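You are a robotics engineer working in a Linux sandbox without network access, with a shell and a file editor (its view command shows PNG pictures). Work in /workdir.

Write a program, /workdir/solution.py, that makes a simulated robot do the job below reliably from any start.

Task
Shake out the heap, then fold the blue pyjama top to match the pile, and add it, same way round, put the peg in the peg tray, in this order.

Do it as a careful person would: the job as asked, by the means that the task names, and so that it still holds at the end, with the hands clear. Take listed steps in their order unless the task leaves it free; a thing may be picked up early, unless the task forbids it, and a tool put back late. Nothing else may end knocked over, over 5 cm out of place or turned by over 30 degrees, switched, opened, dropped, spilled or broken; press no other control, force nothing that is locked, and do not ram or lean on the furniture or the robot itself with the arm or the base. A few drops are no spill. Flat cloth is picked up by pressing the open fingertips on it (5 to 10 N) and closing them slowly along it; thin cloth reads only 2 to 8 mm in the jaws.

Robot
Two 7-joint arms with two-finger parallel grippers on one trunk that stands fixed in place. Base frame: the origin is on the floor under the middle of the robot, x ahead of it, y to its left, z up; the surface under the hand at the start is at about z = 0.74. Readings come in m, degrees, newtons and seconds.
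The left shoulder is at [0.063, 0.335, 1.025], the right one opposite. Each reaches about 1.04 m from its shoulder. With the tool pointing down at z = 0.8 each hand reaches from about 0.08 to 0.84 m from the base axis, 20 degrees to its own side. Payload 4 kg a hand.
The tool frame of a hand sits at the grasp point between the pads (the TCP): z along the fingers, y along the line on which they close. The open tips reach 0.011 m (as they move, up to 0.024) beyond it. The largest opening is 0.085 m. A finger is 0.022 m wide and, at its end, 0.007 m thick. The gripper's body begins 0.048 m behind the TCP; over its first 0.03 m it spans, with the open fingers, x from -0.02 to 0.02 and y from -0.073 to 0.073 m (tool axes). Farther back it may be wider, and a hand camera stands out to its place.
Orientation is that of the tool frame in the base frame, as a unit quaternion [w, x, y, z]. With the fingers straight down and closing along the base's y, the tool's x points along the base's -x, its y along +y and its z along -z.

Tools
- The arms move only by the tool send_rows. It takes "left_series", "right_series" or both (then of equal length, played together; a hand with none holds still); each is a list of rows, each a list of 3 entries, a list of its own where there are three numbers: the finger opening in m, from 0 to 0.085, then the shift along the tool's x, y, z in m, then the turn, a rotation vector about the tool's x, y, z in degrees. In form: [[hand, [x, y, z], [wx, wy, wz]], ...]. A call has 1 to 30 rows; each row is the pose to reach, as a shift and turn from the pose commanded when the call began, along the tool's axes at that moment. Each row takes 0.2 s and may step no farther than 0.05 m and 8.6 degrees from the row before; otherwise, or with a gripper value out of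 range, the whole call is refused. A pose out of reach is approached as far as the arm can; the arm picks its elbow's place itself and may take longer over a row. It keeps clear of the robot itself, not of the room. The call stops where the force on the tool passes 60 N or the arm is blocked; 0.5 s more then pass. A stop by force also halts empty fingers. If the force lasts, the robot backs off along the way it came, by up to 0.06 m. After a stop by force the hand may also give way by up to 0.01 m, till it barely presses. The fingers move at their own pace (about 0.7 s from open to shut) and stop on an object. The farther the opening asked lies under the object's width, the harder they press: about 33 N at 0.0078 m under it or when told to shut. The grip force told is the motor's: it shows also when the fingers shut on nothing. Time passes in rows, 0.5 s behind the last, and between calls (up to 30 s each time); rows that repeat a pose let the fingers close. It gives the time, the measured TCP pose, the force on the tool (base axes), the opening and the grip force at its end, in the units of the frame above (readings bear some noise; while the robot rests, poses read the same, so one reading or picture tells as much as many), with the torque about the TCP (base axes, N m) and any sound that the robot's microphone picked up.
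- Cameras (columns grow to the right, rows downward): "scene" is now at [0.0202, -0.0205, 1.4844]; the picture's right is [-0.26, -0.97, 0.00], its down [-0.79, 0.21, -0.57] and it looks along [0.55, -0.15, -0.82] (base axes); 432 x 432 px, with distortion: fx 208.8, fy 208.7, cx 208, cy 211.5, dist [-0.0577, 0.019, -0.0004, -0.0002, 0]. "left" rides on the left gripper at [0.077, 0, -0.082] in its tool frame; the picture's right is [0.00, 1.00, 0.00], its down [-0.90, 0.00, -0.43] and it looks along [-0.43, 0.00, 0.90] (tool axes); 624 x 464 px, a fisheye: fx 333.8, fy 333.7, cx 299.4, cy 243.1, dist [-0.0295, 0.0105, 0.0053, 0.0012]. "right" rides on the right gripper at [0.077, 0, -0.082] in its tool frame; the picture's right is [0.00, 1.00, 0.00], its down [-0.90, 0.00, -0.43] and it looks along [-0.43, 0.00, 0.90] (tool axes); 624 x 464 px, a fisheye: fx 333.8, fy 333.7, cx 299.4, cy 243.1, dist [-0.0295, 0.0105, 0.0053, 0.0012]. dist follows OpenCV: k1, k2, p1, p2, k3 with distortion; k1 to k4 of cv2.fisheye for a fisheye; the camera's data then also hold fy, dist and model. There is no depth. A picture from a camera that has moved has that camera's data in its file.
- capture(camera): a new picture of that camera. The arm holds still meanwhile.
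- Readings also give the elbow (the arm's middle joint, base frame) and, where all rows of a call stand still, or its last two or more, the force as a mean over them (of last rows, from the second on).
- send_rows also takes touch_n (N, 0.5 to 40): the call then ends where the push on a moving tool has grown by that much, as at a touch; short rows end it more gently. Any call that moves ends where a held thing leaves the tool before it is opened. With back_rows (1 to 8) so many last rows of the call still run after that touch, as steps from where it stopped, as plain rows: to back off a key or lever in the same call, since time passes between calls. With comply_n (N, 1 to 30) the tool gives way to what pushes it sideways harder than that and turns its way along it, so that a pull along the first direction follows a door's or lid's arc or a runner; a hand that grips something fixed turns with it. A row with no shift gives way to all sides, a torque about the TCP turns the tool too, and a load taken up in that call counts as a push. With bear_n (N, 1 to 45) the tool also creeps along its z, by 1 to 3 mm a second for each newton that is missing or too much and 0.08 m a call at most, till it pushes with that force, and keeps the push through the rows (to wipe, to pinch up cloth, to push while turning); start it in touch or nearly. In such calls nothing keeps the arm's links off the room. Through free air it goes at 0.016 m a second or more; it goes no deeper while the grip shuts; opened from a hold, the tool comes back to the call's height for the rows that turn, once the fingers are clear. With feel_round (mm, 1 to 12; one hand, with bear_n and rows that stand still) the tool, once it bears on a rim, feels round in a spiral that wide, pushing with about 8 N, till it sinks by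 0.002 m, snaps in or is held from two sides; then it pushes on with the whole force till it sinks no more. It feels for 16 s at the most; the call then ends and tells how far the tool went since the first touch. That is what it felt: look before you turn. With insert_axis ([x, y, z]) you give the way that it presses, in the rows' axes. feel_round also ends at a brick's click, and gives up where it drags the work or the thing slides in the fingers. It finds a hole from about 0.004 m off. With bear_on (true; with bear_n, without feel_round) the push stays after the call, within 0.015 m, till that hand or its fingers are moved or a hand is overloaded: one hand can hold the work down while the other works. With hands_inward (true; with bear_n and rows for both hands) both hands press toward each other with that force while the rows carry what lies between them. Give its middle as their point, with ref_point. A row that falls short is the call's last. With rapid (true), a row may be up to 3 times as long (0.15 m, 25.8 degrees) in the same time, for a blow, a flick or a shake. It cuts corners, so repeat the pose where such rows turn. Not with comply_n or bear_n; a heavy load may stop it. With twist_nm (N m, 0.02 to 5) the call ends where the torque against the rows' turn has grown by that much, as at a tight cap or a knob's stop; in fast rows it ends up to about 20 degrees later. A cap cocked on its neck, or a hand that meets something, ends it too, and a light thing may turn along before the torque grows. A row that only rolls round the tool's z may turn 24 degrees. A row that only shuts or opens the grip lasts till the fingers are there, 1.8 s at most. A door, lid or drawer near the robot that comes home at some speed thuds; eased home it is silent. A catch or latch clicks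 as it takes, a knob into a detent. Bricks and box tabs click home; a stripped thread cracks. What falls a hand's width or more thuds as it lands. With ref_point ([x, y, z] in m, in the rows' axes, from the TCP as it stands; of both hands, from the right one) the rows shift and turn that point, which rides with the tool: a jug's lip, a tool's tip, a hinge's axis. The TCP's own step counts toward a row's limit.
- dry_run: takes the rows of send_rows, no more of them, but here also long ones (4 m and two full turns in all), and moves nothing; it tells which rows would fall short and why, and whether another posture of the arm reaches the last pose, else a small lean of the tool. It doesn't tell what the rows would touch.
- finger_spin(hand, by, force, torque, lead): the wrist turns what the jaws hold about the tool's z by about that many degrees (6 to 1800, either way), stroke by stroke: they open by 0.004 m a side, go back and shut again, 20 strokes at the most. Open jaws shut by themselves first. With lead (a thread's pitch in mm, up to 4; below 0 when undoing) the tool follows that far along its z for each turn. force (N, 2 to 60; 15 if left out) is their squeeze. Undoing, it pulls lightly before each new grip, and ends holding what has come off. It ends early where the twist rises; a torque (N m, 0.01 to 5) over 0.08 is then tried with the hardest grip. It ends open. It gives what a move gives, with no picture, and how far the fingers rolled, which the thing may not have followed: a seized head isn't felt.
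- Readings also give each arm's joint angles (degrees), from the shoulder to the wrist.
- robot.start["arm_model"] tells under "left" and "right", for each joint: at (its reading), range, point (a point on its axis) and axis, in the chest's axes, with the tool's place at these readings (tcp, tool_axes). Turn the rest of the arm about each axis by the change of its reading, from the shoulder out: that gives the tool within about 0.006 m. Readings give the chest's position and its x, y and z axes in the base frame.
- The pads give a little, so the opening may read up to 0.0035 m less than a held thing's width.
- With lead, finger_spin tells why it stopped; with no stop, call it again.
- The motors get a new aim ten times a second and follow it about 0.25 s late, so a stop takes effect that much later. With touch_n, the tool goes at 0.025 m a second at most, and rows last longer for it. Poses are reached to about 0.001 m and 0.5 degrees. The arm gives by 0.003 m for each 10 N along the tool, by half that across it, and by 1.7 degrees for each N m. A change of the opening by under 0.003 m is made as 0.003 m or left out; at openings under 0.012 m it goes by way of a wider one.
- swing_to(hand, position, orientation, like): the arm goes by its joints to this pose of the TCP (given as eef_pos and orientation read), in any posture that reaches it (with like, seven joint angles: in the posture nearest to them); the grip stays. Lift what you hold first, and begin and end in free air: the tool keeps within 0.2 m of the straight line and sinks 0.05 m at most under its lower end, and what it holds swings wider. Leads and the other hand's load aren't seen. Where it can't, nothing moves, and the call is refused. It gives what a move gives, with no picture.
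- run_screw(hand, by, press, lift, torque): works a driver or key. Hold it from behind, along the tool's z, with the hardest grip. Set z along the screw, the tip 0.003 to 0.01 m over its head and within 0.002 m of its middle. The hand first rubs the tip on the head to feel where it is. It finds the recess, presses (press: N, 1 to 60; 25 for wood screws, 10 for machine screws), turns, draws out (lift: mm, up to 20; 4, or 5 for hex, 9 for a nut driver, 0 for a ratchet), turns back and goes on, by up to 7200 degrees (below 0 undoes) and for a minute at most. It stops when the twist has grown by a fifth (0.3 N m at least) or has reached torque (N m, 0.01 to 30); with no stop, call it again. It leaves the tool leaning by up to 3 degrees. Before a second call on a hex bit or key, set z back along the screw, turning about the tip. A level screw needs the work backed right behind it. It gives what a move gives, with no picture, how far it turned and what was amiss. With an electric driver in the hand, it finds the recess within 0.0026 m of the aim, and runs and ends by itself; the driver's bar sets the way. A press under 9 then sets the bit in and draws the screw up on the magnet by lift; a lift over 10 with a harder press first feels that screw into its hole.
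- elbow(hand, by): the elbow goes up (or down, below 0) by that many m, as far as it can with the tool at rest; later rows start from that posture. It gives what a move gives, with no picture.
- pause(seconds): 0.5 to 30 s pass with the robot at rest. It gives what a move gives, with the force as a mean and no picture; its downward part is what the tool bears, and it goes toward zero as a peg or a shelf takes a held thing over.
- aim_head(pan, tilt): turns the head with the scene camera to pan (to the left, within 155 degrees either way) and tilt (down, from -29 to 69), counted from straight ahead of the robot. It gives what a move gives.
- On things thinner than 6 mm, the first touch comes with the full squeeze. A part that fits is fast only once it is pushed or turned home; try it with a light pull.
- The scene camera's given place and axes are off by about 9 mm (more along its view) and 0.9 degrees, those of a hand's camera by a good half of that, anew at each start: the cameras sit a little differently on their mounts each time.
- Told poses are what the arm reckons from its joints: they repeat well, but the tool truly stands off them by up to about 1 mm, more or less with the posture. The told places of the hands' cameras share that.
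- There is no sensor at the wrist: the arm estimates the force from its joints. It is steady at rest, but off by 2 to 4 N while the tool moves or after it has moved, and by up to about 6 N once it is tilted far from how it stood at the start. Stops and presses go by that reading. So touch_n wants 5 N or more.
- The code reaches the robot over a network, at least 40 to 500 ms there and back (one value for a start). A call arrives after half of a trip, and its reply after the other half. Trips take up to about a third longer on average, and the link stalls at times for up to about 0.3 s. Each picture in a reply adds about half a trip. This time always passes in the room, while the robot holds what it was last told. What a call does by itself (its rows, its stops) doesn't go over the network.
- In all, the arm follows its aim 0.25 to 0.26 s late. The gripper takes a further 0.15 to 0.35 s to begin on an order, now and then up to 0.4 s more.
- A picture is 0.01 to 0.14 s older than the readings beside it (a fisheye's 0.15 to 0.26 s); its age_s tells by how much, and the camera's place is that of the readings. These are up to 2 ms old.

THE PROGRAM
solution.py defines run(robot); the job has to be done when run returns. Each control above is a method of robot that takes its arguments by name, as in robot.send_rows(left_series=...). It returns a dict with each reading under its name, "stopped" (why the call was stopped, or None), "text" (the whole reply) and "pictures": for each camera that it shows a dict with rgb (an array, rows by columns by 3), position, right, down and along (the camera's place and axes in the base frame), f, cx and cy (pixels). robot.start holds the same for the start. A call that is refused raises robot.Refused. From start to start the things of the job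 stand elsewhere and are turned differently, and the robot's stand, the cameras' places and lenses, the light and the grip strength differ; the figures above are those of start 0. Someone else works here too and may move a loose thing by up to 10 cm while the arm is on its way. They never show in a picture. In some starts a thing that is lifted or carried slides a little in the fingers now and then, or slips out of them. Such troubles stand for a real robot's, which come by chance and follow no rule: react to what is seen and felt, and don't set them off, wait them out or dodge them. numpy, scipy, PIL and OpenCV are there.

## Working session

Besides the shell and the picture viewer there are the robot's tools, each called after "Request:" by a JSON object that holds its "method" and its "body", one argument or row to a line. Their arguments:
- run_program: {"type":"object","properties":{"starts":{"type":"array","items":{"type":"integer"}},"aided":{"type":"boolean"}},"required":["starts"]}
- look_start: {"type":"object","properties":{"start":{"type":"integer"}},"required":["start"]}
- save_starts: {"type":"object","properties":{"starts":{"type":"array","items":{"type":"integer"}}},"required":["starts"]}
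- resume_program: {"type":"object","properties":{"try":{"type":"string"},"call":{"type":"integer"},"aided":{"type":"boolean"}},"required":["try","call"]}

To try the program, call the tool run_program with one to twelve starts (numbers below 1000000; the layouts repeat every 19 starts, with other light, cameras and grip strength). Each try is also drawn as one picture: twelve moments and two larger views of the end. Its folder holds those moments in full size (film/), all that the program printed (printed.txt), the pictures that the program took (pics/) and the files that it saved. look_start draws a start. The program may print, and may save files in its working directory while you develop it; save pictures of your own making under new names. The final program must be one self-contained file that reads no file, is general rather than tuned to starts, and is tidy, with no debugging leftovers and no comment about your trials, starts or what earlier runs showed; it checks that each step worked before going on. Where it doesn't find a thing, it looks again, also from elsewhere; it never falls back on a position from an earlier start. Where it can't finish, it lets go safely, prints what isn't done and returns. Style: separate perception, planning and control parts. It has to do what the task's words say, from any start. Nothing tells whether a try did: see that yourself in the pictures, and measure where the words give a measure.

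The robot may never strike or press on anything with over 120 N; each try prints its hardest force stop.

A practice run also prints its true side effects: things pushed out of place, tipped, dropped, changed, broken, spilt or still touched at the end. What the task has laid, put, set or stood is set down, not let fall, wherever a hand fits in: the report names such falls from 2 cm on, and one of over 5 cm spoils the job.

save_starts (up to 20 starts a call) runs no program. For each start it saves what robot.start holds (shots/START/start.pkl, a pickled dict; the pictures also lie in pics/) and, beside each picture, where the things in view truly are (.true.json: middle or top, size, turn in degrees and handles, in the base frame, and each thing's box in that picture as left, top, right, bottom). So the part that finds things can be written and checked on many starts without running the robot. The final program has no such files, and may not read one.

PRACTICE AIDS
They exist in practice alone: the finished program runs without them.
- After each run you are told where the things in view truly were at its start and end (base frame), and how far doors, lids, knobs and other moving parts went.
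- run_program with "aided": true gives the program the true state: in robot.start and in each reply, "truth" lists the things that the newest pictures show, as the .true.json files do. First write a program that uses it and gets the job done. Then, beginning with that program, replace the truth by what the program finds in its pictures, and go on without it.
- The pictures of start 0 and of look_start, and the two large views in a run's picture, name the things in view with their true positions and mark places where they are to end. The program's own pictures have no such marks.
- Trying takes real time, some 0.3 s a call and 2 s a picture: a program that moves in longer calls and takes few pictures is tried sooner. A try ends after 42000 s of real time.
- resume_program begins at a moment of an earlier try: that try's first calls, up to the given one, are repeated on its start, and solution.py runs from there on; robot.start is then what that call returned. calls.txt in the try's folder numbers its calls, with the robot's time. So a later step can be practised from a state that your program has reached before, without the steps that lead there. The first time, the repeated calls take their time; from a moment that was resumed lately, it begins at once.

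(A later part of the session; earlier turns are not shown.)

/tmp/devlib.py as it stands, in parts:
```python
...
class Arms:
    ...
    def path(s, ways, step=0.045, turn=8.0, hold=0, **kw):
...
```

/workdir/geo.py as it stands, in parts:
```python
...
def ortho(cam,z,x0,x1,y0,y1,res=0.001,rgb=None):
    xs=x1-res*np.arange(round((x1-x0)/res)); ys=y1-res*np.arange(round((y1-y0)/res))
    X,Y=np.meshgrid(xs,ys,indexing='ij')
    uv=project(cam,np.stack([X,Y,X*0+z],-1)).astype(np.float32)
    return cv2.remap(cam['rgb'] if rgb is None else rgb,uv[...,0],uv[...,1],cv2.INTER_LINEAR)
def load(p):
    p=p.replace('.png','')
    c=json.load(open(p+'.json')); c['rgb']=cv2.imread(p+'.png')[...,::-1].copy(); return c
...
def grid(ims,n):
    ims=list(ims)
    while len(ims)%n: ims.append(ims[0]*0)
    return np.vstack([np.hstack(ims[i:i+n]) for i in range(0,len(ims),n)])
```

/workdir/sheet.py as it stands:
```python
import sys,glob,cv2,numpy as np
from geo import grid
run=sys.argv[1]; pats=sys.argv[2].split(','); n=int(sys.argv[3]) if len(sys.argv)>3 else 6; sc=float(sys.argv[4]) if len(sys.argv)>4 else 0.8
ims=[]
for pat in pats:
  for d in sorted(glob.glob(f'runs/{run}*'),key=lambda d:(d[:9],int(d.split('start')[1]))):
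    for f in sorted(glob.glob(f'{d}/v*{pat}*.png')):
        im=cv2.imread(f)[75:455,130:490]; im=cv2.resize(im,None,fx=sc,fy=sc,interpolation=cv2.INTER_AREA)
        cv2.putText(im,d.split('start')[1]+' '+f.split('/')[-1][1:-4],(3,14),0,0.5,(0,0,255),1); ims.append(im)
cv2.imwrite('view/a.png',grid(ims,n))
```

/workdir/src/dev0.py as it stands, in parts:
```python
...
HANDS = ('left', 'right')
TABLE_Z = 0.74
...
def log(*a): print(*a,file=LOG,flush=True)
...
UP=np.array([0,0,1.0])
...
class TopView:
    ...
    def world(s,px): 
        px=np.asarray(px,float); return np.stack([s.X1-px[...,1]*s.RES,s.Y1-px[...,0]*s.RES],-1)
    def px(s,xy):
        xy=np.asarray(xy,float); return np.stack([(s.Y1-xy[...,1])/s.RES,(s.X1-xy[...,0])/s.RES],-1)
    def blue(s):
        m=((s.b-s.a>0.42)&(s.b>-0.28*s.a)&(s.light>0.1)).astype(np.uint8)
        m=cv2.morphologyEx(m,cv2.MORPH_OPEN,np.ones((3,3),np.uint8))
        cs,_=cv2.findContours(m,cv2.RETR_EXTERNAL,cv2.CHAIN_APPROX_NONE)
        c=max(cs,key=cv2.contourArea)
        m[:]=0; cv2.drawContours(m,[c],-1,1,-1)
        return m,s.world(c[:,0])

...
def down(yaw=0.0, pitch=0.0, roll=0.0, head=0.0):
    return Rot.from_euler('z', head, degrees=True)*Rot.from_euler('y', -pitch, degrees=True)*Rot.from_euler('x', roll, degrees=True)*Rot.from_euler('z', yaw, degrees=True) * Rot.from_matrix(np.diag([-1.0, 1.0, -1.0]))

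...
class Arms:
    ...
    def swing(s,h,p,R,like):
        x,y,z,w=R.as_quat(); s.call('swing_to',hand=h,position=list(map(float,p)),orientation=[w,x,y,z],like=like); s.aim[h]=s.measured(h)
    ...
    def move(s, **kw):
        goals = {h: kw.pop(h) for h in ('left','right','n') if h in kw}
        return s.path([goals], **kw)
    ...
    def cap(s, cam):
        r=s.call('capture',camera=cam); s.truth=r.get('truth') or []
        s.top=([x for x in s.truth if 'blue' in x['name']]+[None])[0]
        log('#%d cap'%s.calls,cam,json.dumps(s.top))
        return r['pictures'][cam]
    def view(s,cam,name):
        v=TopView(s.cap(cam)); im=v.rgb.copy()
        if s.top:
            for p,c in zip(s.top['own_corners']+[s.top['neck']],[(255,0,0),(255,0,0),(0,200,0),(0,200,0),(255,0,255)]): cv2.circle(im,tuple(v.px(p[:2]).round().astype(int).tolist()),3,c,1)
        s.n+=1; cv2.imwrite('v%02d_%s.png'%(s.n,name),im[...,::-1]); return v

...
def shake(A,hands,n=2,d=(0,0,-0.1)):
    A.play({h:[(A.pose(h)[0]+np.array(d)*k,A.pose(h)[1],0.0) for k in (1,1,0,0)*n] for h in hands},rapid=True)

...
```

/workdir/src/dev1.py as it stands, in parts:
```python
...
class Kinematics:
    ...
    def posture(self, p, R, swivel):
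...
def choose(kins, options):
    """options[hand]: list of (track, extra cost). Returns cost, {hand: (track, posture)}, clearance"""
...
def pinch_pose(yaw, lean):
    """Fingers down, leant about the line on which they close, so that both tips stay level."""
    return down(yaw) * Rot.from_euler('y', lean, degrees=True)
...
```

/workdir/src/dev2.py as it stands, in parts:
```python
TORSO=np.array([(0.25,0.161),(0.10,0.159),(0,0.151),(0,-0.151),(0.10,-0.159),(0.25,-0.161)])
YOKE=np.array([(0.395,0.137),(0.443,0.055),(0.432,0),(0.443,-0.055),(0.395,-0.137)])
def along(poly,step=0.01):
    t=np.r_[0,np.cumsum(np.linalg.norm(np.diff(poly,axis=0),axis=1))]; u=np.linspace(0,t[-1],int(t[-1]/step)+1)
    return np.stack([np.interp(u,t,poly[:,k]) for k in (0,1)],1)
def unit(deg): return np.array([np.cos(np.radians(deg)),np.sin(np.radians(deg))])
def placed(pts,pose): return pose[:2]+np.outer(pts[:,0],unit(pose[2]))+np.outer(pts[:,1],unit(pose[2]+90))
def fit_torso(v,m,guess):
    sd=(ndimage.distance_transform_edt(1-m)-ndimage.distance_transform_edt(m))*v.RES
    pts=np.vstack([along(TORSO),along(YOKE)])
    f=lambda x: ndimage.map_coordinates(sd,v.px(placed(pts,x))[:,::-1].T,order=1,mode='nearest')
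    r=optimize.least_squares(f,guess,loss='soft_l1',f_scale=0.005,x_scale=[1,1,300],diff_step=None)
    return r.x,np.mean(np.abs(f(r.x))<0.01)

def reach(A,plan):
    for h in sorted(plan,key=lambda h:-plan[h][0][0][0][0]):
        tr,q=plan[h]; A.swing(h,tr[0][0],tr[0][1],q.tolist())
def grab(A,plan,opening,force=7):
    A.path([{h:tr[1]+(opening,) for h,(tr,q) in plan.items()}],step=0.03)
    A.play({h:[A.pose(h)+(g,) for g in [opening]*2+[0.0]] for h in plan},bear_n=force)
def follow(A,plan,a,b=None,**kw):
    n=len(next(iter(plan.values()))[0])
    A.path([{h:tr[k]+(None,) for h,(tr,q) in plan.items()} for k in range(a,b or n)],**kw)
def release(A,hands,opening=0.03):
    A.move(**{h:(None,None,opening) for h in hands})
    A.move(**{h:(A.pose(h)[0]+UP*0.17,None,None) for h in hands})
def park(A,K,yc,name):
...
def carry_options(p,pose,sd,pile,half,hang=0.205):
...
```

```bash
cd /workdir && python3 sheet.py 010 _ 4 1.2 && grep -v ' cap ' runs/010_start0/log.txt | cut -c1-260 | grep -v '^#.* \(1\|4\) .*s t=' | head -70; ls runs/010_start0/film runs/010_start0/pics
```

```text
[  0.713   0.114 179.542] 1.0
fold [ 0.69 -0.02] [ 0.357 -0.052] 0.354395420621831 0.1902735157293335
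plan 0.1525 0.06076623916625976 {'left': array([ 25.,  58., -22.,  41.,  27.,  74., 139.]), 'right': array([ 43.,  22.,  -0., 106.,   0.,  52., 136.])}
#3 swing_to 4s t=114.4 | L p[0.6854,-0.0203,0.9165] f[-1.7,0.9,-2.0] w0.0851 q[25,58,-22,41,27,74,139] | R p[0.4207,-0.3998,1.0984] f[0.8,0.3,-2.5] w0.0847 q[-29,9,-21,88,3,84,28]
#4 swing_to 6s t=121.6 | L p[0.6852,-0.0204,0.9163] f[-1.7,0.8,-2.1] w0.0851 q[25,58,-22,41,27,74,139] | R p[0.357,-0.0523,0.9145] f[0.9,0.2,-0.9] w0.0847 q[42,22,-1,105,1,53,136]
#5 5 9s t=123.9 | L p[0.6844,-0.0195,0.7688] f[1.7,-0.4,-0.9] w0.0301 q[25,66,-20,52,29,57,134] | R p[0.3576,-0.0513,0.7674] f[-0.6,0.4,-0.8] w0.0301 q[42,38,-1,114,1,28,135]
#6 3 41s t=127.7 | L p[0.6876,-0.0201,0.7683] f[-0.7,0.8,6.5] w0.0035 q[24,66,-20,51,29,56,134] | R p[0.3586,-0.0496,0.766] f[-0.7,0.1,8.2] w0.0049 q[42,38,-1,114,2,26,135]
#7 8 29s t=130.2 | L p[0.6843,0.0676,0.7722] f[-0.7,0.6,1.3] w0.0035 q[16,60,-21,65,30,50,137] | R p[0.3567,0.1029,0.771] f[0.1,0.8,0.3] w0.0049 q[54,48,-2,89,2,44,123]
   off left 0.0057 0.2
   off right 0.0056 0.7
#10 swing_to 5s t=140.6 | L p[0.6841,0.0669,0.9408] f[-1.2,1.7,0.3] w0.0304 q[15,50,-25,53,26,70,144] | R p[0.4199,-0.4001,1.1003] f[0.2,1.4,-3.3] w0.0301 q[-22,8,-13,88,2,84,29]
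#11 swing_to 4s t=146.2 | L p[0.4601,0.1341,1.2204] f[-1.3,1.2,-0.8] w0.0304 q[23,7,-13,71,13,86,56] | R p[0.4199,-0.4001,1.1004] f[-0.7,1.1,-3.2] w0.0301 q[-22,8,-13,88,2,84,29]
fold [0.692 0.23 ] [0.379 0.282] 0.33518043521167445 0.18593847437117694
plan 0.5120813400199883 0.051471744179725644 {'left': array([-11.,  49., -45.,  69.,  41.,  64., 145.]), 'right': array([ 65.,  49.,   2.,  55.,   3.,  64., -20.])}
#14 swing_to 4s t=154.2 | L p[0.6868,0.23,0.9163] f[-1.0,1.1,-3.0] w0.0851 q[-11,49,-45,69,41,64,146] | R p[0.4199,-0.4001,1.1004] f[-0.4,0.2,-3.1] w0.0301 q[-22,8,-13,88,2,84,29]
#15 swing_to 4s t=159.1 | L p[0.6867,0.2297,0.9164] f[-1.7,0.7,-2.5] w0.0851 q[-11,49,-45,69,41,64,146] | R p[0.3749,0.2793,0.9161] f[-0.2,1.6,-0.7] w0.0301 q[65,50,1,55,3,64,-21]
#16 5 7s t=161.0 | L p[0.6864,0.2293,0.7698] f[-2.7,1.5,-0.6] w0.0304 q[-9,60,-39,77,49,48,137] | R p[0.3761,0.2778,0.7694] f[1.7,1.2,-0.8] w0.0301 q[65,59,2,64,4,46,-22]
#17 3 72s t=167.2 | L p[0.6901,0.2279,0.7676] f[-3.4,1.3,7.0] w0.0038 q[-9,60,-39,77,49,47,138] | R p[0.3786,0.28,0.7678] f[0.9,0.3,7.5] w0.0032 q[65,59,2,64,4,46,-22]
#18 8 28s t=169.6 | L p[0.6844,0.1789,0.772] f[-2.4,1.0,0.5] w0.0038 q[-3,60,-38,75,49,49,133] | R p[0.3735,0.1263,0.7737] f[2.2,1.7,1.0] w0.0032 q[57,45,0,97,5,27,-16]
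   off left 0.0062 0.4
   off right 0.0042 0.4
#21 swing_to 3s t=177.0 | L p[0.6851,0.1791,0.941] f[-1.3,2.7,-2.3] w0.0301 q[-4,49,-44,64,40,69,143] | R p[0.42,-0.3996,1.1002] f[0.6,2.5,-0.8] w0.0304 q[-19,8,-9,88,1,84,30]
#22 swing_to 4s t=183.1 | L p[0.4602,0.134,1.2197] f[-1.0,0.1,-1.1] w0.0301 q[20,7,-16,71,14,86,55] | R p[0.4203,-0.3993,1.1] f[0.6,1.6,-1.2] w0.0304 q[-19,8,-9,88,1,84,30]
half -0.06626193382069595 0.05784470138253472 {'right': array([0.702, 0.056]), 'left': array([0.704, 0.18 ])} -0.008736209523922421 0.4290257461494678
plan 0.8632753067483065 0.03198729395866395 {'left': array([  13.,   56.,    1.,   40.,   -1.,   84., -102.]), 'right': array([ 35.,  63.,   4.,  25.,   4.,  82., -34.])}
#25 swing_to 7s t=194.6 | L p[0.7045,0.1797,0.917] f[-2.8,-0.3,0.2] w0.0851 q[14,56,2,40,-2,84,-102] | R p[0.4203,-0.3994,1.1] f[1.1,0.9,-2.3] w0.0304 q[-19,8,-9,88,1,84,30]
#26 swing_to 4s t=198.9 | L p[0.7042,0.1797,0.9175] f[-2.7,1.2,-0.8] w0.0851 q[14,56,2,40,-2,84,-102] | R p[0.6967,0.0561,0.9192] f[-1.6,1.9,-2.6] w0.0304 q[34,63,2,25,5,82,-34]
#27 5 5s t=200.8 | L p[0.703,0.1794,0.7729] f[-1.6,0.8,-1.8] w0.0304 q[14,63,3,52,-3,65,-101] | R p[0.6972,0.0558,0.7745] f[-0.2,1.6,-2.4] w0.0304 q[35,69,2,39,5,62,-36]
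#28 3 36s t=204.0 | L p[0.7045,0.1796,0.769] f[-1.8,-1.3,6.6] w0.0021 q[14,64,3,52,-3,64,-101] | R p[0.7018,0.0588,0.7687] f[-2.3,1.5,7.1] w0.0038 q[34,70,2,38,5,62,-36]
#29 19 56s t=208.6 | L p[0.2856,0.1838,0.7767] f[-2.3,-0.3,-0.7] w0.0021 q[32,29,0,139,-2,12,-120] | R p[0.2806,0.0569,0.7759] f[-0.8,2.1,2.1] w0.0038 q[74,39,8,112,14,26,-80]
   off left 0.0035 0.4
   off right 0.0064 0.4
#32 swing_to 7s t=217.9 | L p[0.2854,0.1838,0.9468] f[-1.5,0.3,-0.9] w0.0301 q[34,2,2,124,0,53,-121] | R p[0.4198,-0.4001,1.0996] f[-1.6,1.9,-2.6] w0.0301 q[-19,8,-9,89,1,84,30]
#33 swing_to 7s t=227.8 | L p[0.4601,0.1337,1.2196] f[-2.8,0.6,-2.6] w0.0301 q[26,7,-9,71,12,86,56] | R p[0.4199,-0.3998,1.0994] f[-1.3,1.8,-2.2] w0.0301 q[-19,8,-9,89,1,84,30]
carry -0.04531022829117067 0.07676427531340088 {'right': array([0.444, 0.039]), 'left': array([0.46 , 0.161])} 0.23312803035281895 0.46846440340239653
plan 1.6226557647699191 0.051131013035774234 {'left': array([ -5.,  24., -12., 108., -26.,  48., 101.]), 'right': array([  35.,   32.,   -5.,   90.,   -9.,   51., -124.])}
#36 swing_to 3s t=233.4 | L p[0.4598,0.1707,0.9155] f[0.5,-0.1,1.3] w0.0851 q[-6,25,-14,108,-24,48,100] | R p[0.4199,-0.3998,1.0994] f[-1.3,0.9,-1.1] w0.0301 q[-19,8,-9,89,1,84,30]
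#37 swing_to 6s t=242.1 | L p[0.46,0.1705,0.9159] f[0.4,-0.1,1.4] w0.0851 q[-6,25,-14,108,-24,48,100] | R p[0.4444,0.0343,0.9155] f[0.8,2.6,0.3] w0.0301 q[36,32,-2,90,-10,51,-123]
#38 5 5s t=243.9 | L p[0.4603,0.17,0.7823] f[1.6,2.5,0.7] w0.0504 q[-8,41,-18,115,-30,26,112] | R p[0.4433,0.0342,0.7817] f[0.4,1.3,-1.6] w0.0500 q[35,44,-4,98,-13,32,-118]
#39 3 47s t=247.2 | L p[0.4603,0.1655,0.7739] f[-2.3,2.3,5.3] w0.0046 q[-8,43,-18,115,-30,24,112] | R p[0.4436,0.0371,0.7723] f[-1.0,0.4,7.0] w0.0073 q[36,45,-4,98,-13,30,-117]
#40 19 74s t=252.7 | L p[0.5002,-0.2486,1.0782] f[-0.9,0.3,-0.1] w0.0046 q[41,51,-20,28,2,83,37] | R p[0.5052,-0.3855,1.075] f[0.3,2.6,-0.7] w0.0066 q[-2,22,20,76,-18,89,-66]
   off right 0.0041 0.5
#42 14 76s t=257.6 | L p[0.2556,-0.2568,0.8315] f[-2.2,-0.4,0.8] w0.0046 q[78,41,5,99,20,15,-2] | R p[0.2671,-0.393,0.8333] f[4.1,1.6,-1.2] w0.0066 q[-16,17,19,141,-29,33,-28]
#46 swing_to 4s t=266.4 | L p[0.2555,-0.2571,1.0012] f[-0.6,0.8,0.4] w0.0403 q[74,27,-2,86,14,41,7] | R p[0.4205,-0.3997,1.0999] f[-1.5,-1.1,-1.3] w0.0399 q[-20,8,-10,88,1,84,30]
refused it found no way there; nothing moved
runs/010_start0/film:
00_77s.png
01_95s.png
02_107s.png
03_108s.png
04_122s.png
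05_141s.png
06_148s.png
07_170s.png
08_195s.png
09_228s.png
10_253s.png
11_269s.png

runs/010_start0/pics:
052_scene.json
052_scene.png
053_scene.json
053_scene.png
054_left.json
054_left.png
069_left.json
069_left.png
084_left.json
084_left.png
098_left.json
098_left.png
105_scene.json
105_scene.png
107_scene.json
107_scene.png
```

View /workdir/view/a.png

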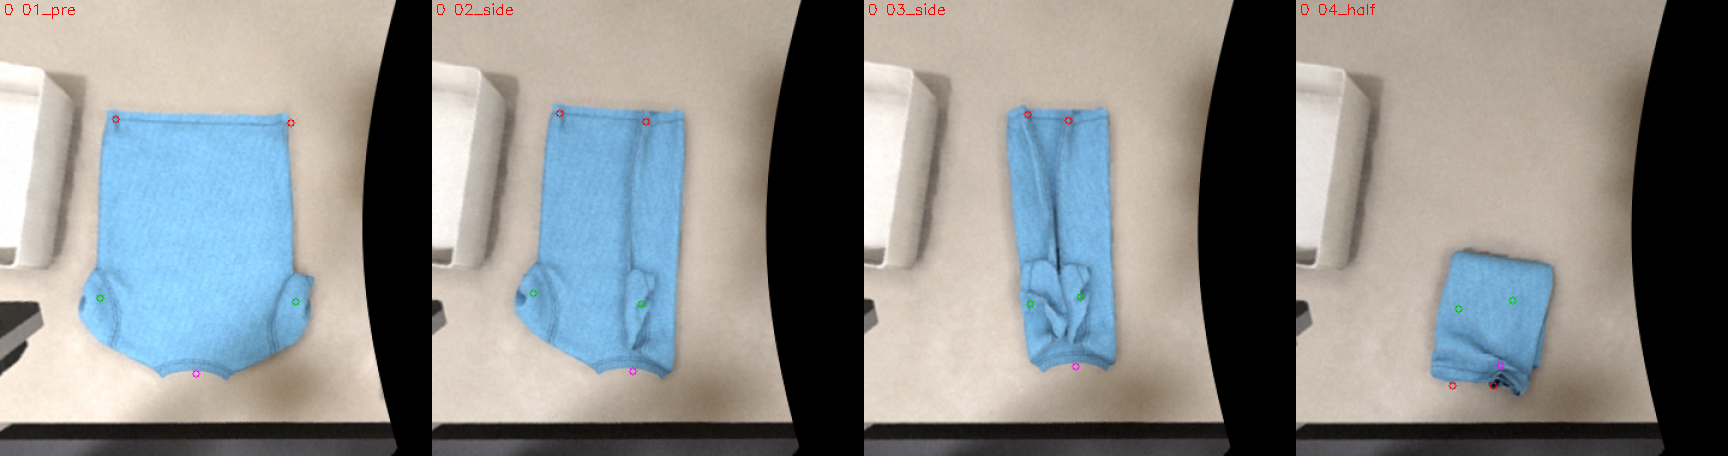

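View /workdir/runs/010_start0/film.png

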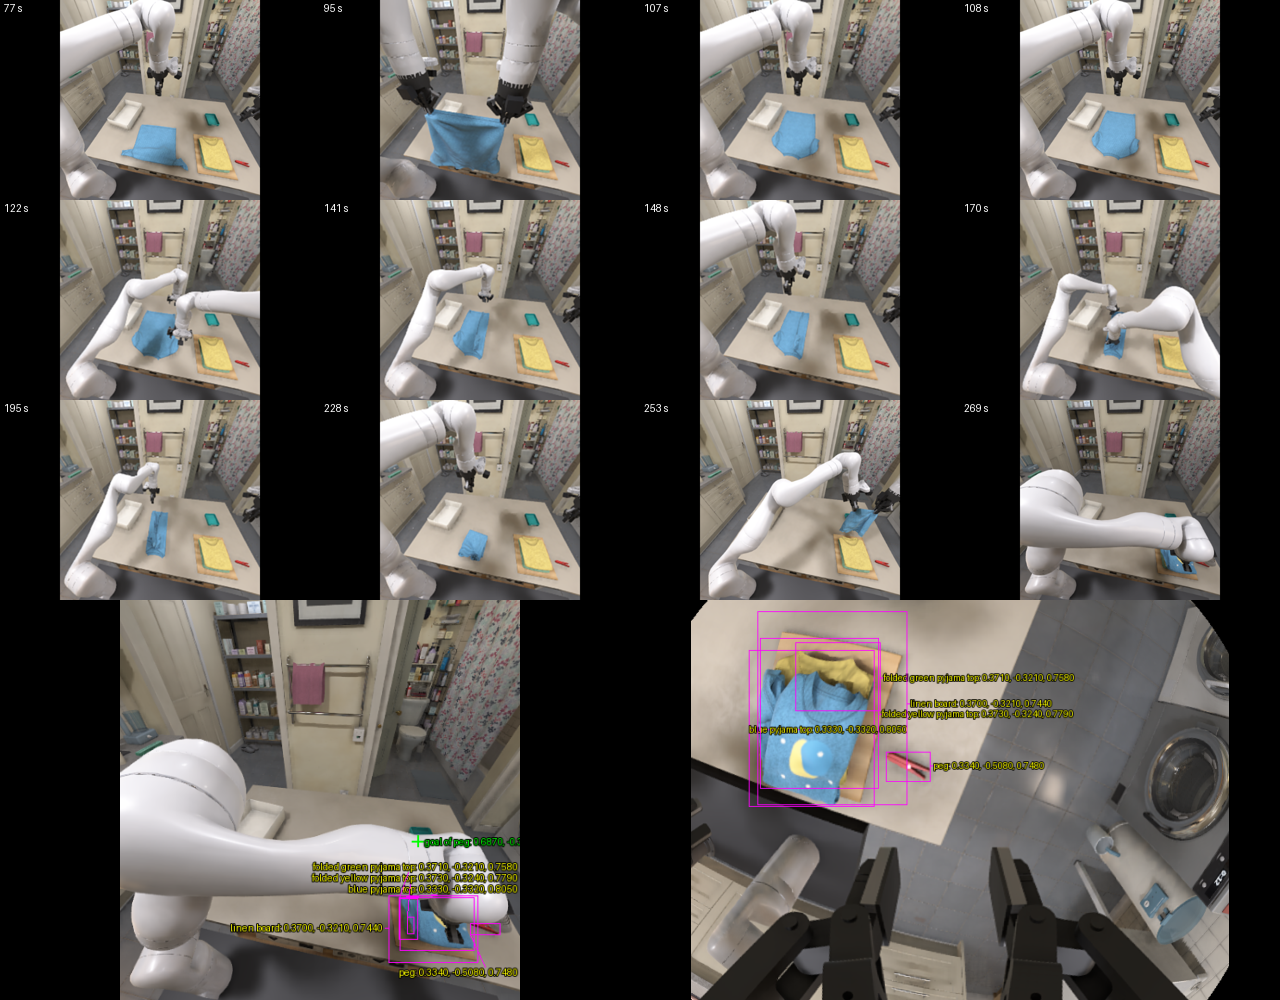

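```bash
cd /workdir && cat > /tmp/z.py <<'EOF'
import sys; sys.path[:0]=['/workdir']
import geo,glob,cv2,numpy as np
ims=[]
for f in sorted(glob.glob('/workdir/runs/010_start0/pics/*left.png')):
    c=geo.load(f); im=geo.ortho(c,0.746,0.22,0.76,-0.1,0.33,0.001)
    im=np.clip((im.astype(float)-60)*1.35,0,255).astype(np.uint8)
    for y in (0.024,0.114,0.204): cv2.line(im,(int((0.33-y)*1000),0),(int((0.33-y)*1000),540),(255,0,0),1)
    ims.append(im)
cv2.imwrite('/workdir/view/a.png',geo.grid(ims,4)[...,::-1])
EOF
python3 /tmp/z.py; grep ' cap ' runs/010_start0/log.txt | cut -c1-420
```

```text
#1 cap scene {"name": "blue pyjama top", "centre": [0.477, 0.11, 0.745], "corners": [[0.697, -0.043, 0.742], [0.703, 0.257, 0.753], [0.329, 0.272, 0.747], [0.33, -0.054, 0.756]], "top_z": 0.776, "own_corners": [[0.703, 0.248, 0.75], [0.697, -0.043, 0.742], [0.397, -0.051, 0.741], [0.404, 0.273, 0.741]], "lies_open": 0.9, "neck": [0.278, 0.114, 0.742]}
#2 cap left {"name": "blue pyjama top", "centre": [0.477, 0.11, 0.745], "corners": [[0.697, -0.043, 0.742], [0.703, 0.257, 0.753], [0.329, 0.272, 0.747], [0.33, -0.054, 0.756]], "top_z": 0.776, "own_corners": [[0.703, 0.248, 0.75], [0.697, -0.043, 0.742], [0.397, -0.051, 0.741], [0.404, 0.273, 0.741]], "lies_open": 0.9, "neck": [0.278, 0.114, 0.742]}
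#13 cap left {"name": "blue pyjama top", "centre": [0.482, 0.131, 0.747], "corners": [[0.704, 0.02, 0.753], [0.712, 0.233, 0.756], [0.338, 0.263, 0.747], [0.277, 0.037, 0.745]], "top_z": 0.774, "own_corners": [[0.713, 0.227, 0.749], [0.699, 0.084, 0.768], [0.395, 0.092, 0.753], [0.412, 0.271, 0.741]], "lies_open": 0.67, "neck": [0.282, 0.106, 0.742]}
#24 cap left {"name": "blue pyjama top", "centre": [0.486, 0.106, 0.749], "corners": [[0.291, 0.019, 0.745], [0.707, 0.034, 0.753], [0.706, 0.198, 0.742], [0.29, 0.157, 0.742]], "top_z": 0.778, "own_corners": [[0.711, 0.167, 0.758], [0.7, 0.1, 0.768], [0.406, 0.081, 0.754], [0.393, 0.163, 0.76]], "lies_open": 0.46, "neck": [0.291, 0.087, 0.742]}
#35 cap left {"name": "blue pyjama top", "centre": [0.376, 0.106, 0.755], "corners": [[0.454, 0.013, 0.746], [0.475, 0.164, 0.771], [0.267, 0.21, 0.743], [0.251, 0.056, 0.762]], "top_z": 0.786, "own_corners": [[0.259, 0.18, 0.746], [0.257, 0.113, 0.763], [0.4, 0.079, 0.752], [0.386, 0.169, 0.756]], "lies_open": 0.25, "neck": [0.292, 0.101, 0.742]}
#41 cap scene {"name": "blue pyjama top", "centre": [0.498, -0.322, 0.976], "corners": [[0.513, -0.406, 1.047], [0.52, -0.241, 0.968], [0.464, -0.213, 0.87], [0.44, -0.364, 0.888]], "top_z": 1.077, "own_corners": [[0.488, -0.228, 0.858], [0.489, -0.344, 0.858], [0.512, -0.358, 0.994], [0.503, -0.244, 0.964]], "lies_open": 0.09, "neck": [0.517, -0.351, 0.87]}
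#43 cap scene {"name": "blue pyjama top", "centre": [0.334, -0.332, 0.806], "corners": [[0.267, -0.414, 0.817], [0.426, -0.42, 0.791], [0.439, -0.218, 0.799], [0.261, -0.246, 0.8]], "top_z": 0.834, "own_corners": [[0.44, -0.229, 0.801], [0.442, -0.372, 0.796], [0.316, -0.368, 0.815], [0.346, -0.247, 0.806]], "lies_open": 0.24, "neck": [0.435, -0.368, 0.813]}
```

View /workdir/view/a.png

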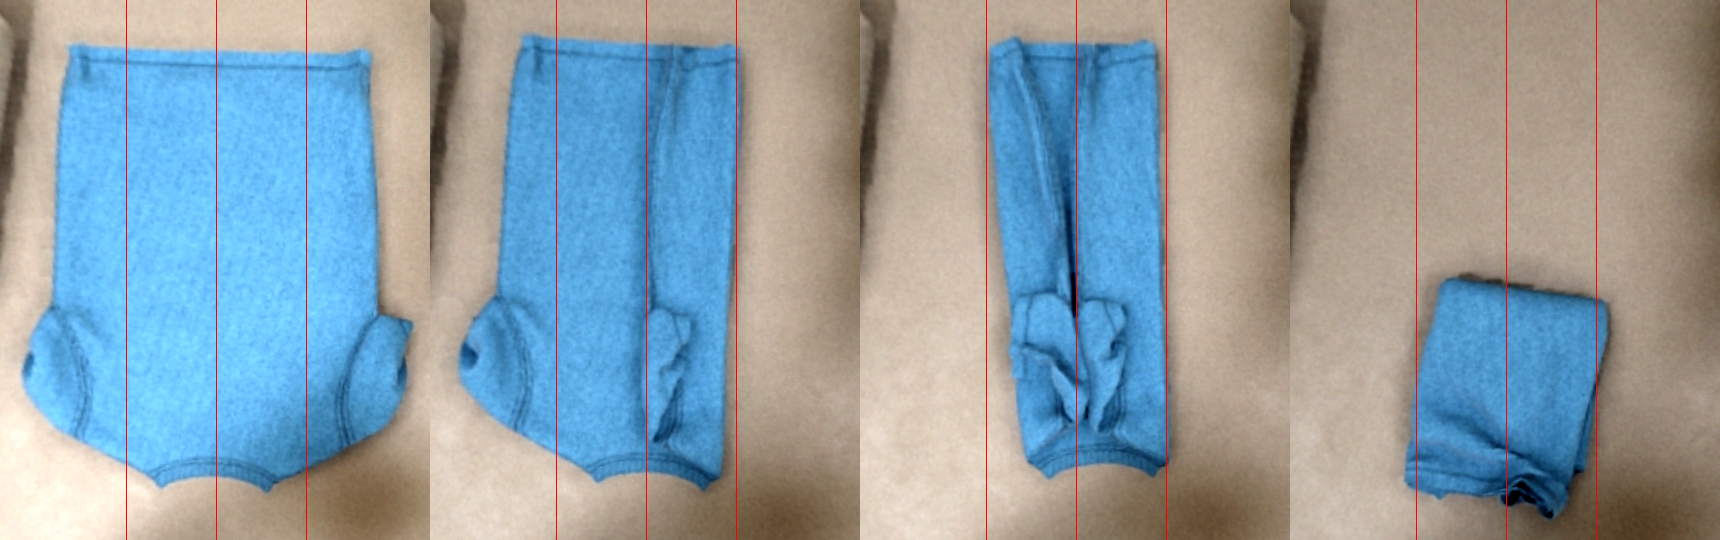

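```bash
cd /workdir && cat >> src/dev2.py <<'EOF'

def tip(P,R):
    """TCP pose that puts the lower edge of the fingertips at P."""
    x=R.apply([1,0,0]); return (np.asarray(P,float)-R.apply([0,0,0.024])+UP*0.011*abs(x[2]),R)
def track_options(points,close,leans=(0,-12,12,-24,24),tilts=None):
    base=np.degrees(np.arctan2(close[1],close[0]))-90; opts=[]
    for dy in (0,180):
        for lean in leans:
            R=pinch_pose(base+dy,lean)
            opts.append(([tip(P,R if tilts is None else tilts[k]*R) for k,P in enumerate(points)],(lean/40)**2))
    return opts
def P3(xy,h): return np.r_[xy,TABLE_Z+h]
def relay(A,K,pose):
    ax,lat=unit(pose[2]),unit(pose[2]+90); o={}
    for h,sd in (('right',1),('left',-1)):
        p=pose[:2]+ax*0.376+lat*sd*0.13
        o[h]=track_options([P3(p,0.15),P3(p,0.008),P3(p-ax*0.03,0.12),P3(p-ax*0.14,0.27),P3(p-ax*0.06,0.13),P3(p-ax*0.005,0.04),P3(p+ax*0.005,0.012)],ax)
    cost,plan,gap=choose(K,o); log('plan',cost,gap,{h:plan[h][1].round() for h in plan})
    reach(A,plan); grab(A,plan,0.025); follow(A,plan,2,4); A.cap('scene'); shake(A,HANDS,2,(0,0,-0.05)); A.cap('scene'); follow(A,plan,4); release(A,HANDS)
EOF
cat > src/run.py <<'EOF'
def run(robot):
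    A = Arms(robot); K={h:Kinematics(robot.start,h) for h in HANDS}
    v=A.view('left','pre'); m,o=v.blue()
    pose,sc=fit_torso(v,m,[o[:,0].max(),o[:,1].mean(),180]); log(pose,sc); yc=pose[1]
    relay(A,K,pose); v=park(A,K,yc,'relay')
EOF
cat src/dev0.py src/devmodel.py src/dev1.py src/dev2.py src/run.py > solution.py
```

```text
(no output)
```

Request:
{"method": "resume_program", "body": {
  "try": "009_start0",
  "call": 34,
  "aided": true
}}

```text
start 0: the program ran to its end; ended at 157 s after 16 calls; force stops 0; side effects: none; picture: runs/011_start0/film.png
truly, at the start (base frame, m): blue pyjama top middle [0.447, 0.101, 0.772], its own corners (two of the hem, then the upper outer ends) [[0.526, 0.105, 0.741], [0.454, 0.097, 0.741], [0.398, 0.199, 0.741], [0.502, 0.024, 0.741]], the middle of its top edge [0.363, 0.123, 0.745], 20% lying open; peg middle [0.334, -0.508, 0.748], turned -99.0 degrees; peg tray top [0.687, -0.39, 0.744], turned -86.0 degrees; folded yellow pyjama top middle [0.373, -0.324, 0.779], turned -88.0 degrees; folded green pyjama top middle [0.371, -0.321, 0.758], turned -91.0 degrees; linen board middle [0.37, -0.321, 0.744], turned -89.0 degrees; peg tray middle [0.687, -0.39, 0.755], turned -86.0 degrees
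truly, at the end (base frame, m): blue pyjama top middle [0.439, 0.109, 0.747], its own corners (two of the hem, then the upper outer ends) [[0.645, 0.251, 0.749], [0.639, -0.057, 0.744], [0.352, -0.095, 0.742], [0.395, 0.316, 0.755]], the middle of its top edge [0.283, 0.122, 0.742], 80% lying open; peg middle [0.334, -0.508, 0.748], turned -99.0 degrees; peg tray top [0.687, -0.39, 0.744], turned -86.0 degrees; folded yellow pyjama top middle [0.373, -0.324, 0.779], turned -88.0 degrees; folded green pyjama top middle [0.371, -0.321, 0.758], turned -91.0 degrees; linen board middle [0.37, -0.321, 0.744], turned -89.0 degrees; peg tray middle [0.687, -0.39, 0.755], turned -86.0 degrees
```

```bash
cd /workdir; cat > zoom.py <<'EOF'
import sys,geo,glob,cv2,numpy as np
# zoom.py RUN [cam] [x0 x1 y0 y1 z] : ortho views of a run's pictures
run=sys.argv[1]; cam=sys.argv[2] if len(sys.argv)>2 else 'left'
x0,x1,y0,y1,z=map(float,sys.argv[3:8]) if len(sys.argv)>3 else (0.2,0.78,-0.15,0.38,0.746)
ims=[]
for f in sorted(glob.glob(f'/workdir/runs/{run}*/pics/*.png')):
    if not any(k in f.split('/')[-1] for k in cam.split(',')): continue
    c=geo.load(f); im=geo.ortho(c,z,x0,x1,y0,y1,0.00125)
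    im=np.clip((im.astype(float)-50)*1.25,0,255).astype(np.uint8)
    for y in np.arange(-0.6,0.6,0.1): cv2.line(im,(int((y1-y)*800),0),(int((y1-y)*800),8),(255,0,0),1)
    for x in np.arange(0,1,0.1): cv2.line(im,(0,int((x1-x)*800)),(8,int((x1-x)*800)),(255,0,0),1)
    cv2.putText(im,f.split('/')[-1][:-4],(12,22),0,0.5,(255,0,0),1)
    ims.append(im)
cv2.imwrite('/workdir/view/a.png',geo.grid(ims,min(4,len(ims)))[...,::-1])
EOF
python3 zoom.py 011; python3 -c "
import cv2,glob,numpy as np
a=cv2.imread('view/a.png'); s=[cv2.resize(cv2.imread(f)[100:380,40:320],(a.shape[0],)*2) for f in sorted(glob.glob('runs/011*/pics/*scene.png'))[-2:]]
cv2.imwrite('view/a.png',np.hstack([a]+s))"; cut -c1-400 runs/011_start0/log.txt | grep -v swing
```

```text
#1 cap left {"name": "blue pyjama top", "centre": [0.477, 0.11, 0.745], "corners": [[0.697, -0.043, 0.742], [0.703, 0.257, 0.753], [0.329, 0.272, 0.747], [0.33, -0.054, 0.756]], "top_z": 0.776, "own_corners": [[0.703, 0.248, 0.75], [0.697, -0.043, 0.742], [0.397, -0.051, 0.741], [0.404, 0.273, 0.741]], "lies_open": 0.9, "neck": [0.278, 0.114, 0.742]}
[  0.713   0.114 179.608] 1.0
plan 0.0 0.10908964574337006 {'left': array([ 16.,   9.,  -1., 125.,   0.,  46.,  74.]), 'right': array([  49.,   23.,   -0.,  103.,    0.,   53., -139.])}
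#4 5 7s t=124.3 | L p[0.3378,0.2455,0.7719] f[-2.1,-0.7,-0.7] w0.0248 q[15,31,-2,135,3,14,71] | R p[0.3359,-0.0145,0.7725] f[0.5,0.3,-1.1] w0.0248 q[50,39,1,111,-2,30,-137]
#5 3 81s t=130.4 | L p[0.3386,0.2451,0.7663] f[0.9,-0.1,6.8] w0.0021 q[16,32,-1,135,3,13,71] | R p[0.3367,-0.0135,0.7664] f[-2.0,0.9,6.9] w0.0035 q[50,39,2,112,-2,29,-137]
#6 8 38s t=133.0 | L p[0.4769,0.2464,1.0302] f[-0.1,1.0,-0.1] w0.0021 q[8,17,-4,89,1,74,78] | R p[0.4761,-0.0153,1.0287] f[-1.2,0.4,-1.5] w0.0035 q[40,30,5,69,-3,81,-125]
   off left 0.004 0.4
   off right 0.0053 0.4
#7 cap scene {"name": "blue pyjama top", "centre": [0.515, 0.108, 0.874], "corners": [[0.457, -0.09, 0.937], [0.647, -0.055, 0.743], [0.645, 0.254, 0.747], [0.437, 0.316, 0.927]], "top_z": 1.016, "own_corners": [[0.651, 0.248, 0.751], [0.647, -0.055, 0.743], [0.451, -0.074, 0.95], [0.449, 0.322, 0.945]], "lies_open": 0.49, "neck": [0.437, 0.113, 0.969]}
#8 8 35s t=135.8 | L p[0.4772,0.2462,1.0314] f[-2.8,-1.2,-0.5] w0.0021 q[9,17,-3,89,1,74,78] | R p[0.4759,-0.015,1.0291] f[-0.6,1.5,-2.2] w0.0035 q[39,30,4,69,-2,81,-126]
#9 cap scene {"name": "blue pyjama top", "centre": [0.513, 0.109, 0.874], "corners": [[0.458, -0.089, 0.936], [0.642, -0.056, 0.743], [0.64, 0.255, 0.746], [0.463, 0.328, 0.921]], "top_z": 1.016, "own_corners": [[0.646, 0.248, 0.75], [0.642, -0.056, 0.743], [0.453, -0.072, 0.948], [0.478, 0.331, 0.946]], "lies_open": 0.47, "neck": [0.438, 0.113, 0.969]}
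#10 8 36s t=138.8 | L p[0.3336,0.2471,0.7762] f[-0.8,0.7,1.8] w0.0021 q[14,30,-3,136,4,14,69] | R p[0.3308,-0.0139,0.7756] f[0.4,1.2,-0.6] w0.0035 q[51,38,2,112,-2,30,-138]
#11 1 12s t=140.2 | L p[0.3337,0.247,0.7762] f[-0.7,0.8,1.5] w0.0301 q[14,30,-3,136,4,14,69] | R p[0.3311,-0.0138,0.776] f[0.5,1.1,-0.5] w0.0304 q[51,38,2,112,-2,31,-138]
#12 4 6s t=141.9 | L p[0.3332,0.2465,0.9464] f[-0.8,-1.1,-1.8] w0.0301 q[13,4,-4,122,0,53,74] | R p[0.3308,-0.0133,0.9468] f[0.0,0.9,-3.5] w0.0304 q[52,20,4,101,-2,59,-138]
#15 1 1s t=156.4 | L p[0.4601,0.1332,1.2197] f[-0.9,2.6,-0.2] w0.0851 q[25,7,-11,71,13,86,56] | R p[0.42,-0.3999,1.0998] f[0.4,1.3,-0.5] w0.0304 q[-20,8,-11,88,2,84,29]
#16 cap left {"name": "blue pyjama top", "centre": [0.439, 0.109, 0.747], "corners": [[0.356, -0.106, 0.752], [0.639, -0.057, 0.744], [0.645, 0.251, 0.749], [0.388, 0.332, 0.742]], "top_z": 0.774, "own_corners": [[0.645, 0.251, 0.749], [0.639, -0.057, 0.744], [0.352, -0.095, 0.742], [0.395, 0.316, 0.755]], "lies_open": 0.8, "neck": [0.283, 0.122, 0.742]}
```

View /workdir/view/a.png

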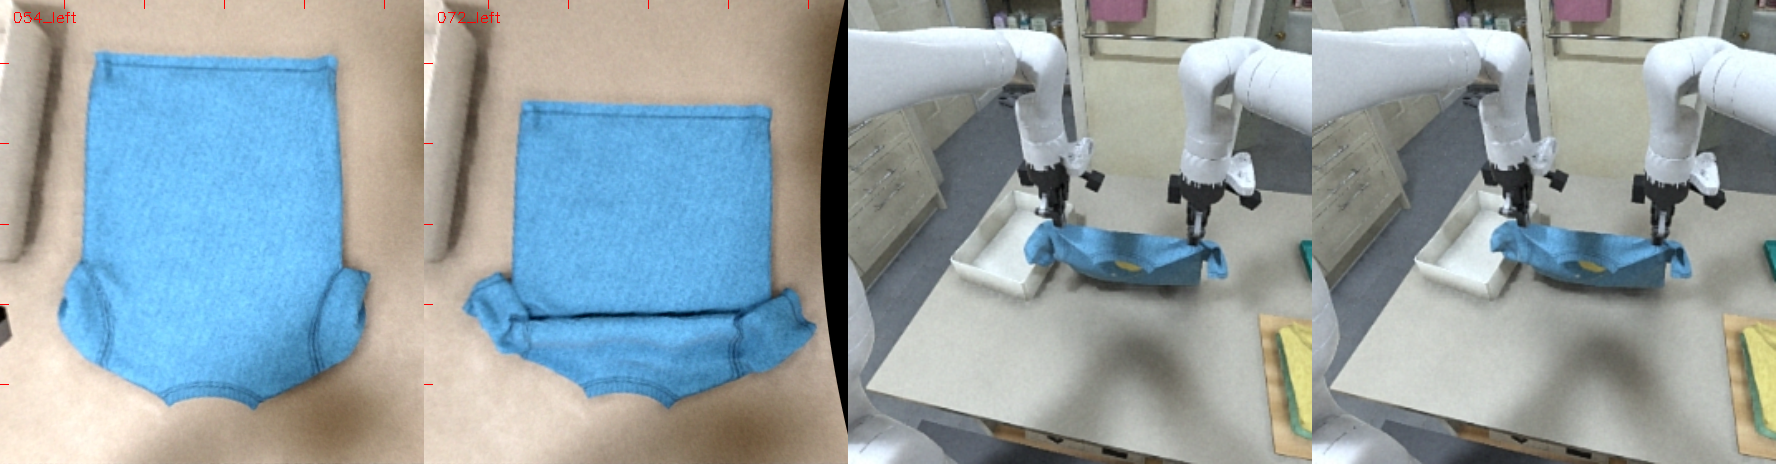

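```bash
cd /workdir && cat > src/dev3.py <<'EOF'

def relay(A,K,pose):
    ax,lat=unit(pose[2]),unit(pose[2]+90); o={}
    for h,sd in (('right',1),('left',-1)):
        p=pose[:2]+ax*0.378+lat*sd*0.125
        o[h]=track_options([P3(p,0.15),P3(p,0.004),P3(p-ax*0.07,0.12),P3(p-ax*0.20,0.27),P3(p-ax*0.06,0.18),P3(p+ax*0.035,0.07),P3(p+ax*0.07,0.012)],ax)
    cost,plan,gap=choose(K,o); log('plan',cost,gap,{h:plan[h][1].round() for h in plan})
    reach(A,plan); grab(A,plan,0.02); follow(A,plan,2,4); shake(A,HANDS,2,(0,0,-0.05)); follow(A,plan,4); release(A,HANDS)

def arc_options(p,inward,travel,h0=0.004,h1=0.012,rise=0.4,ahead=0.0):
    pts=[P3(p,0.15),P3(p,h0)]+[P3(p+inward*travel*(1-np.cos(a))/2,h0+(h1-h0)*a/np.pi+rise*travel*np.sin(a)) for a in np.radians([45,90,135,180])]
    return track_options(pts,inward)

def frame(v,pose):
    m,o=v.blue(); ax,lat=unit(pose[2]),unit(pose[2]+90)
    pts=v.world(np.argwhere(m)[:,::-1])-pose[:2]; return ax,lat,pts@ax,pts@lat

def side_fold(A,K,v,pose,sd,f=0.095,op=0.022):
    ax,lat,u,w=frame(v,pose); lat=lat*sd; w=w*sd
    wh=w[(u>0.012)&(u<0.035)].max()-0.016
    sel=(u>0.26); k=np.argmax(np.where(sel,w+0.3*u,-1)); near=np.hypot(u-u[k],w-w[k])<0.03
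    us=u[near].mean(); ws=w[np.abs(u-us)<0.008].max()-0.018
    log('fold',wh,us,ws)
    hem=arc_options(pose[:2]+ax*0.022+lat*wh,-lat,2*(wh-op/2-f))
    sl=arc_options(pose[:2]+ax*us+lat*ws,-lat,2*(ws-op/2-f),h1=0.018)
    cost,plan,gap=min([choose(K,{a:hem,b:sl}) for a,b in (HANDS,HANDS[::-1])],key=lambda p:p[0]); log('plan',cost,gap,{h:plan[h][1].round() for h in plan})
    reach(A,plan); grab(A,plan,op); follow(A,plan,2,step=0.025); release(A,HANDS)

def refit(v,pose,sd):
    """Pose after the fold of side sd, from the other side, the hem and the collar."""
    m,o=v.blue(); sdist=(ndimage.distance_transform_edt(1-m)-ndimage.distance_transform_edt(m))*v.RES
    pts=np.vstack([along(TORSO),along(YOKE)]); pts=pts[pts[:,1]*sd<0.07]
    f=lambda x: ndimage.map_coordinates(sdist,v.px(placed(pts,x))[:,::-1].T,order=1,mode='nearest')
    r=optimize.least_squares(f,pose,loss='soft_l1',f_scale=0.005,x_scale=[1,1,300]); return r.x

def profile(v,pose,name):
    ax,lat,u,w=frame(v,pose)
    log(name,'u',round(u.min(),3),round(u.max(),3),[(s,round(w[np.abs(u-s)<0.005].min(),3),round(w[np.abs(u-s)<0.005].max(),3)) for s in (0.03,0.13,0.23,0.3,0.37) if (np.abs(u-s)<0.005).any()])

def half_fold(A,K,v,pose,op=0.026,over=0.005):
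    ax,lat,u,w=frame(v,pose)
    sel=np.abs(u-u.min()-0.03)<0.008; lo,hi=w[sel].min()+0.024,w[sel].max()-0.024
    o={}
    for h,s in (('right',hi),('left',lo)):
        u0=u[np.abs(w-s)<0.008].min()+0.018
        o[h]=arc_options(pose[:2]+lat*s+ax*u0,ax,u.max()+over-(0.018+op/2-0.008)-u0,0.008,0.025)
    cost,plan,gap=choose(K,o); log('plan',cost,gap,{h:plan[h][1].round() for h in plan})
    reach(A,plan); grab(A,plan,op); follow(A,plan,2,step=0.035); release(A,HANDS)

def carry(A,K,v,pose,pile,op=0.04):
    ax,lat,u,w=frame(v,pose)
    sel=np.abs(u-u.min()-0.035)<0.008; lo,hi=w[sel].min()+0.028,w[sel].max()-0.028
    P={h:pose[:2]+lat*s+ax*(u[np.abs(w-s)<0.008].min()+0.012) for h,s in (('right',hi),('left',lo))}
    log('carry',lo,hi,P,u.min(),u.max())
    cost,plan,gap=choose(K,{h:carry_options(P[h],pose,sd,pile,(hi-lo)/2,0.195) for h,sd in (('right',1),('left',-1))})
    log('plan',cost,gap,{h:plan[h][1].round() for h in plan})
    reach(A,plan); grab(A,plan,op); follow(A,plan,2,5); A.cap('scene'); follow(A,plan,5,step=0.03); A.cap('left'); A.cap('right'); release(A,HANDS,0.03)
EOF
cat > src/run.py <<'EOF'
def run(robot):
    A = Arms(robot); K={h:Kinematics(robot.start,h) for h in HANDS}
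    A.cap('scene'); t=[x for x in A.truth if 'yellow' in x['name']][0]; pile=(np.array(t['centre'][:2]),t['yaw']+90,0.79)
    v=A.view('left','pre'); m,o=v.blue()
    pose,sc=fit_torso(v,m,[o[:,0].max(),o[:,1].mean(),180]); log(pose,sc); yc=pose[1]
    relay(A,K,pose); v=park(A,K,yc,'relay'); m,o=v.blue()
    pose,sc=fit_torso(v,m,[o[:,0].max(),o[:,1].mean(),180]); log(pose,sc); profile(v,pose,'flat')
    side_fold(A,K,v,pose,1); v=park(A,K,yc,'side'); pose=refit(v,pose,1); log(pose); profile(v,pose,'one')
    side_fold(A,K,v,pose,-1); v=park(A,K,yc,'side'); profile(v,pose,'two')
    half_fold(A,K,v,pose); v=park(A,K,yc,'half'); profile(v,pose,'half')
    carry(A,K,v,pose,pile)
    A.move(left=([0.35,0.1,1.1],None,None))
    c=pile[0]; p,R=[c[0],c[1],1.15],down(270,15)
    A.swing('right',p,R,K['right'].posture(np.array([p]),R.as_matrix()[None],np.array([10.]))[0].tolist()); A.move(right=(None,None,0.085)); A.cap('right'); A.cap('scene')
EOF
cat src/dev0.py src/devmodel.py src/dev1.py src/dev2.py src/dev3.py src/run.py > solution.py
```

```text
(no output)
```

Request:
{"method": "resume_program", "body": {
  "try": "009_start0",
  "call": 34,
  "aided": true
}}

```text
start 0: the program crashed; ended at 251 s after 39 calls; force stops 1, the hardest at 79 N; side effects: none; picture: runs/012_start0/film.png
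truly, at the start (base frame, m): blue pyjama top middle [0.447, 0.101, 0.772], its own corners (two of the hem, then the upper outer ends) [[0.526, 0.105, 0.741], [0.454, 0.097, 0.741], [0.398, 0.199, 0.741], [0.502, 0.024, 0.741]], the middle of its top edge [0.363, 0.123, 0.745], 20% lying open; peg middle [0.334, -0.508, 0.748], turned -99.0 degrees; peg tray top [0.687, -0.39, 0.744], turned -86.0 degrees; folded yellow pyjama top middle [0.373, -0.324, 0.779], turned -88.0 degrees; folded green pyjama top middle [0.371, -0.321, 0.758], turned -91.0 degrees; linen board middle [0.37, -0.321, 0.744], turned -89.0 degrees; peg tray middle [0.687, -0.39, 0.755], turned -86.0 degrees
truly, at the end (base frame, m): blue pyjama top middle [0.431, 0.036, 0.751], its own corners (two of the hem, then the upper outer ends) [[0.645, 0.183, 0.746], [0.587, -0.102, 0.744], [0.278, -0.057, 0.741], [0.379, 0.035, 0.741]], the middle of its top edge [0.317, -0.014, 0.742], 53% lying open; peg middle [0.334, -0.508, 0.748], turned -99.0 degrees; peg tray top [0.687, -0.39, 0.744], turned -86.0 degrees; washing tub middle [0.602, 0.438, 0.782], turned 171.0 degrees; folded yellow pyjama top middle [0.373, -0.324, 0.779], turned -88.0 degrees; folded green pyjama top middle [0.371, -0.321, 0.758], turned -91.0 degrees; linen board middle [0.37, -0.321, 0.744], turned -89.0 degrees; peg tray middle [0.687, -0.39, 0.755], turned -86.0 degrees
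Traceback (most recent call last):
  File "solution.py", line 484, in run
    half_fold(A,K,v,pose); v=park(A,K,yc,'half'); profile(v,pose,'half')
    ~~~~~~~~~^^^^^^^^^^^^
  File "solution.py", line 465, in half_fold
    reach(A,plan); grab(A,plan,op); follow(A,plan,2,step=0.035); release(A,HANDS)
    ~~~~~^^^^^^^^
  File "solution.py", line 300, in reach
    tr,q=plan[h]; A.swing(h,tr[0][0],tr[0][1],q.tolist())
                  ~~~~~~~^^^^^^^^^^^^^^^^^^^^^^^^^^^^^^^^
  File "solution.py", line 103, in swing
    x,y,z,w=R.as_quat(); s.call('swing_to',hand=h,position=list(map(float,p)),orientation=[w,x,y,z],like=like); s.aim[h]=s.measured(h)
                         ~~~~~~^^^^^^^^^^^^^^^^^^^^^^^^^^^^^^^^^^^^^^^^^^^^^^^^^^^^^^^^^^^^^^^^^^^^^^^^^^^^^^^
  File "solution.py", line 98, in call
    t=time.time(); r=getattr(s.robot,name)(**kw); s.calls+=1
                     ~~~~~~~~~~~~~~~~~~~~~^^^^^^
Refused: it found no way there; nothing moved
```

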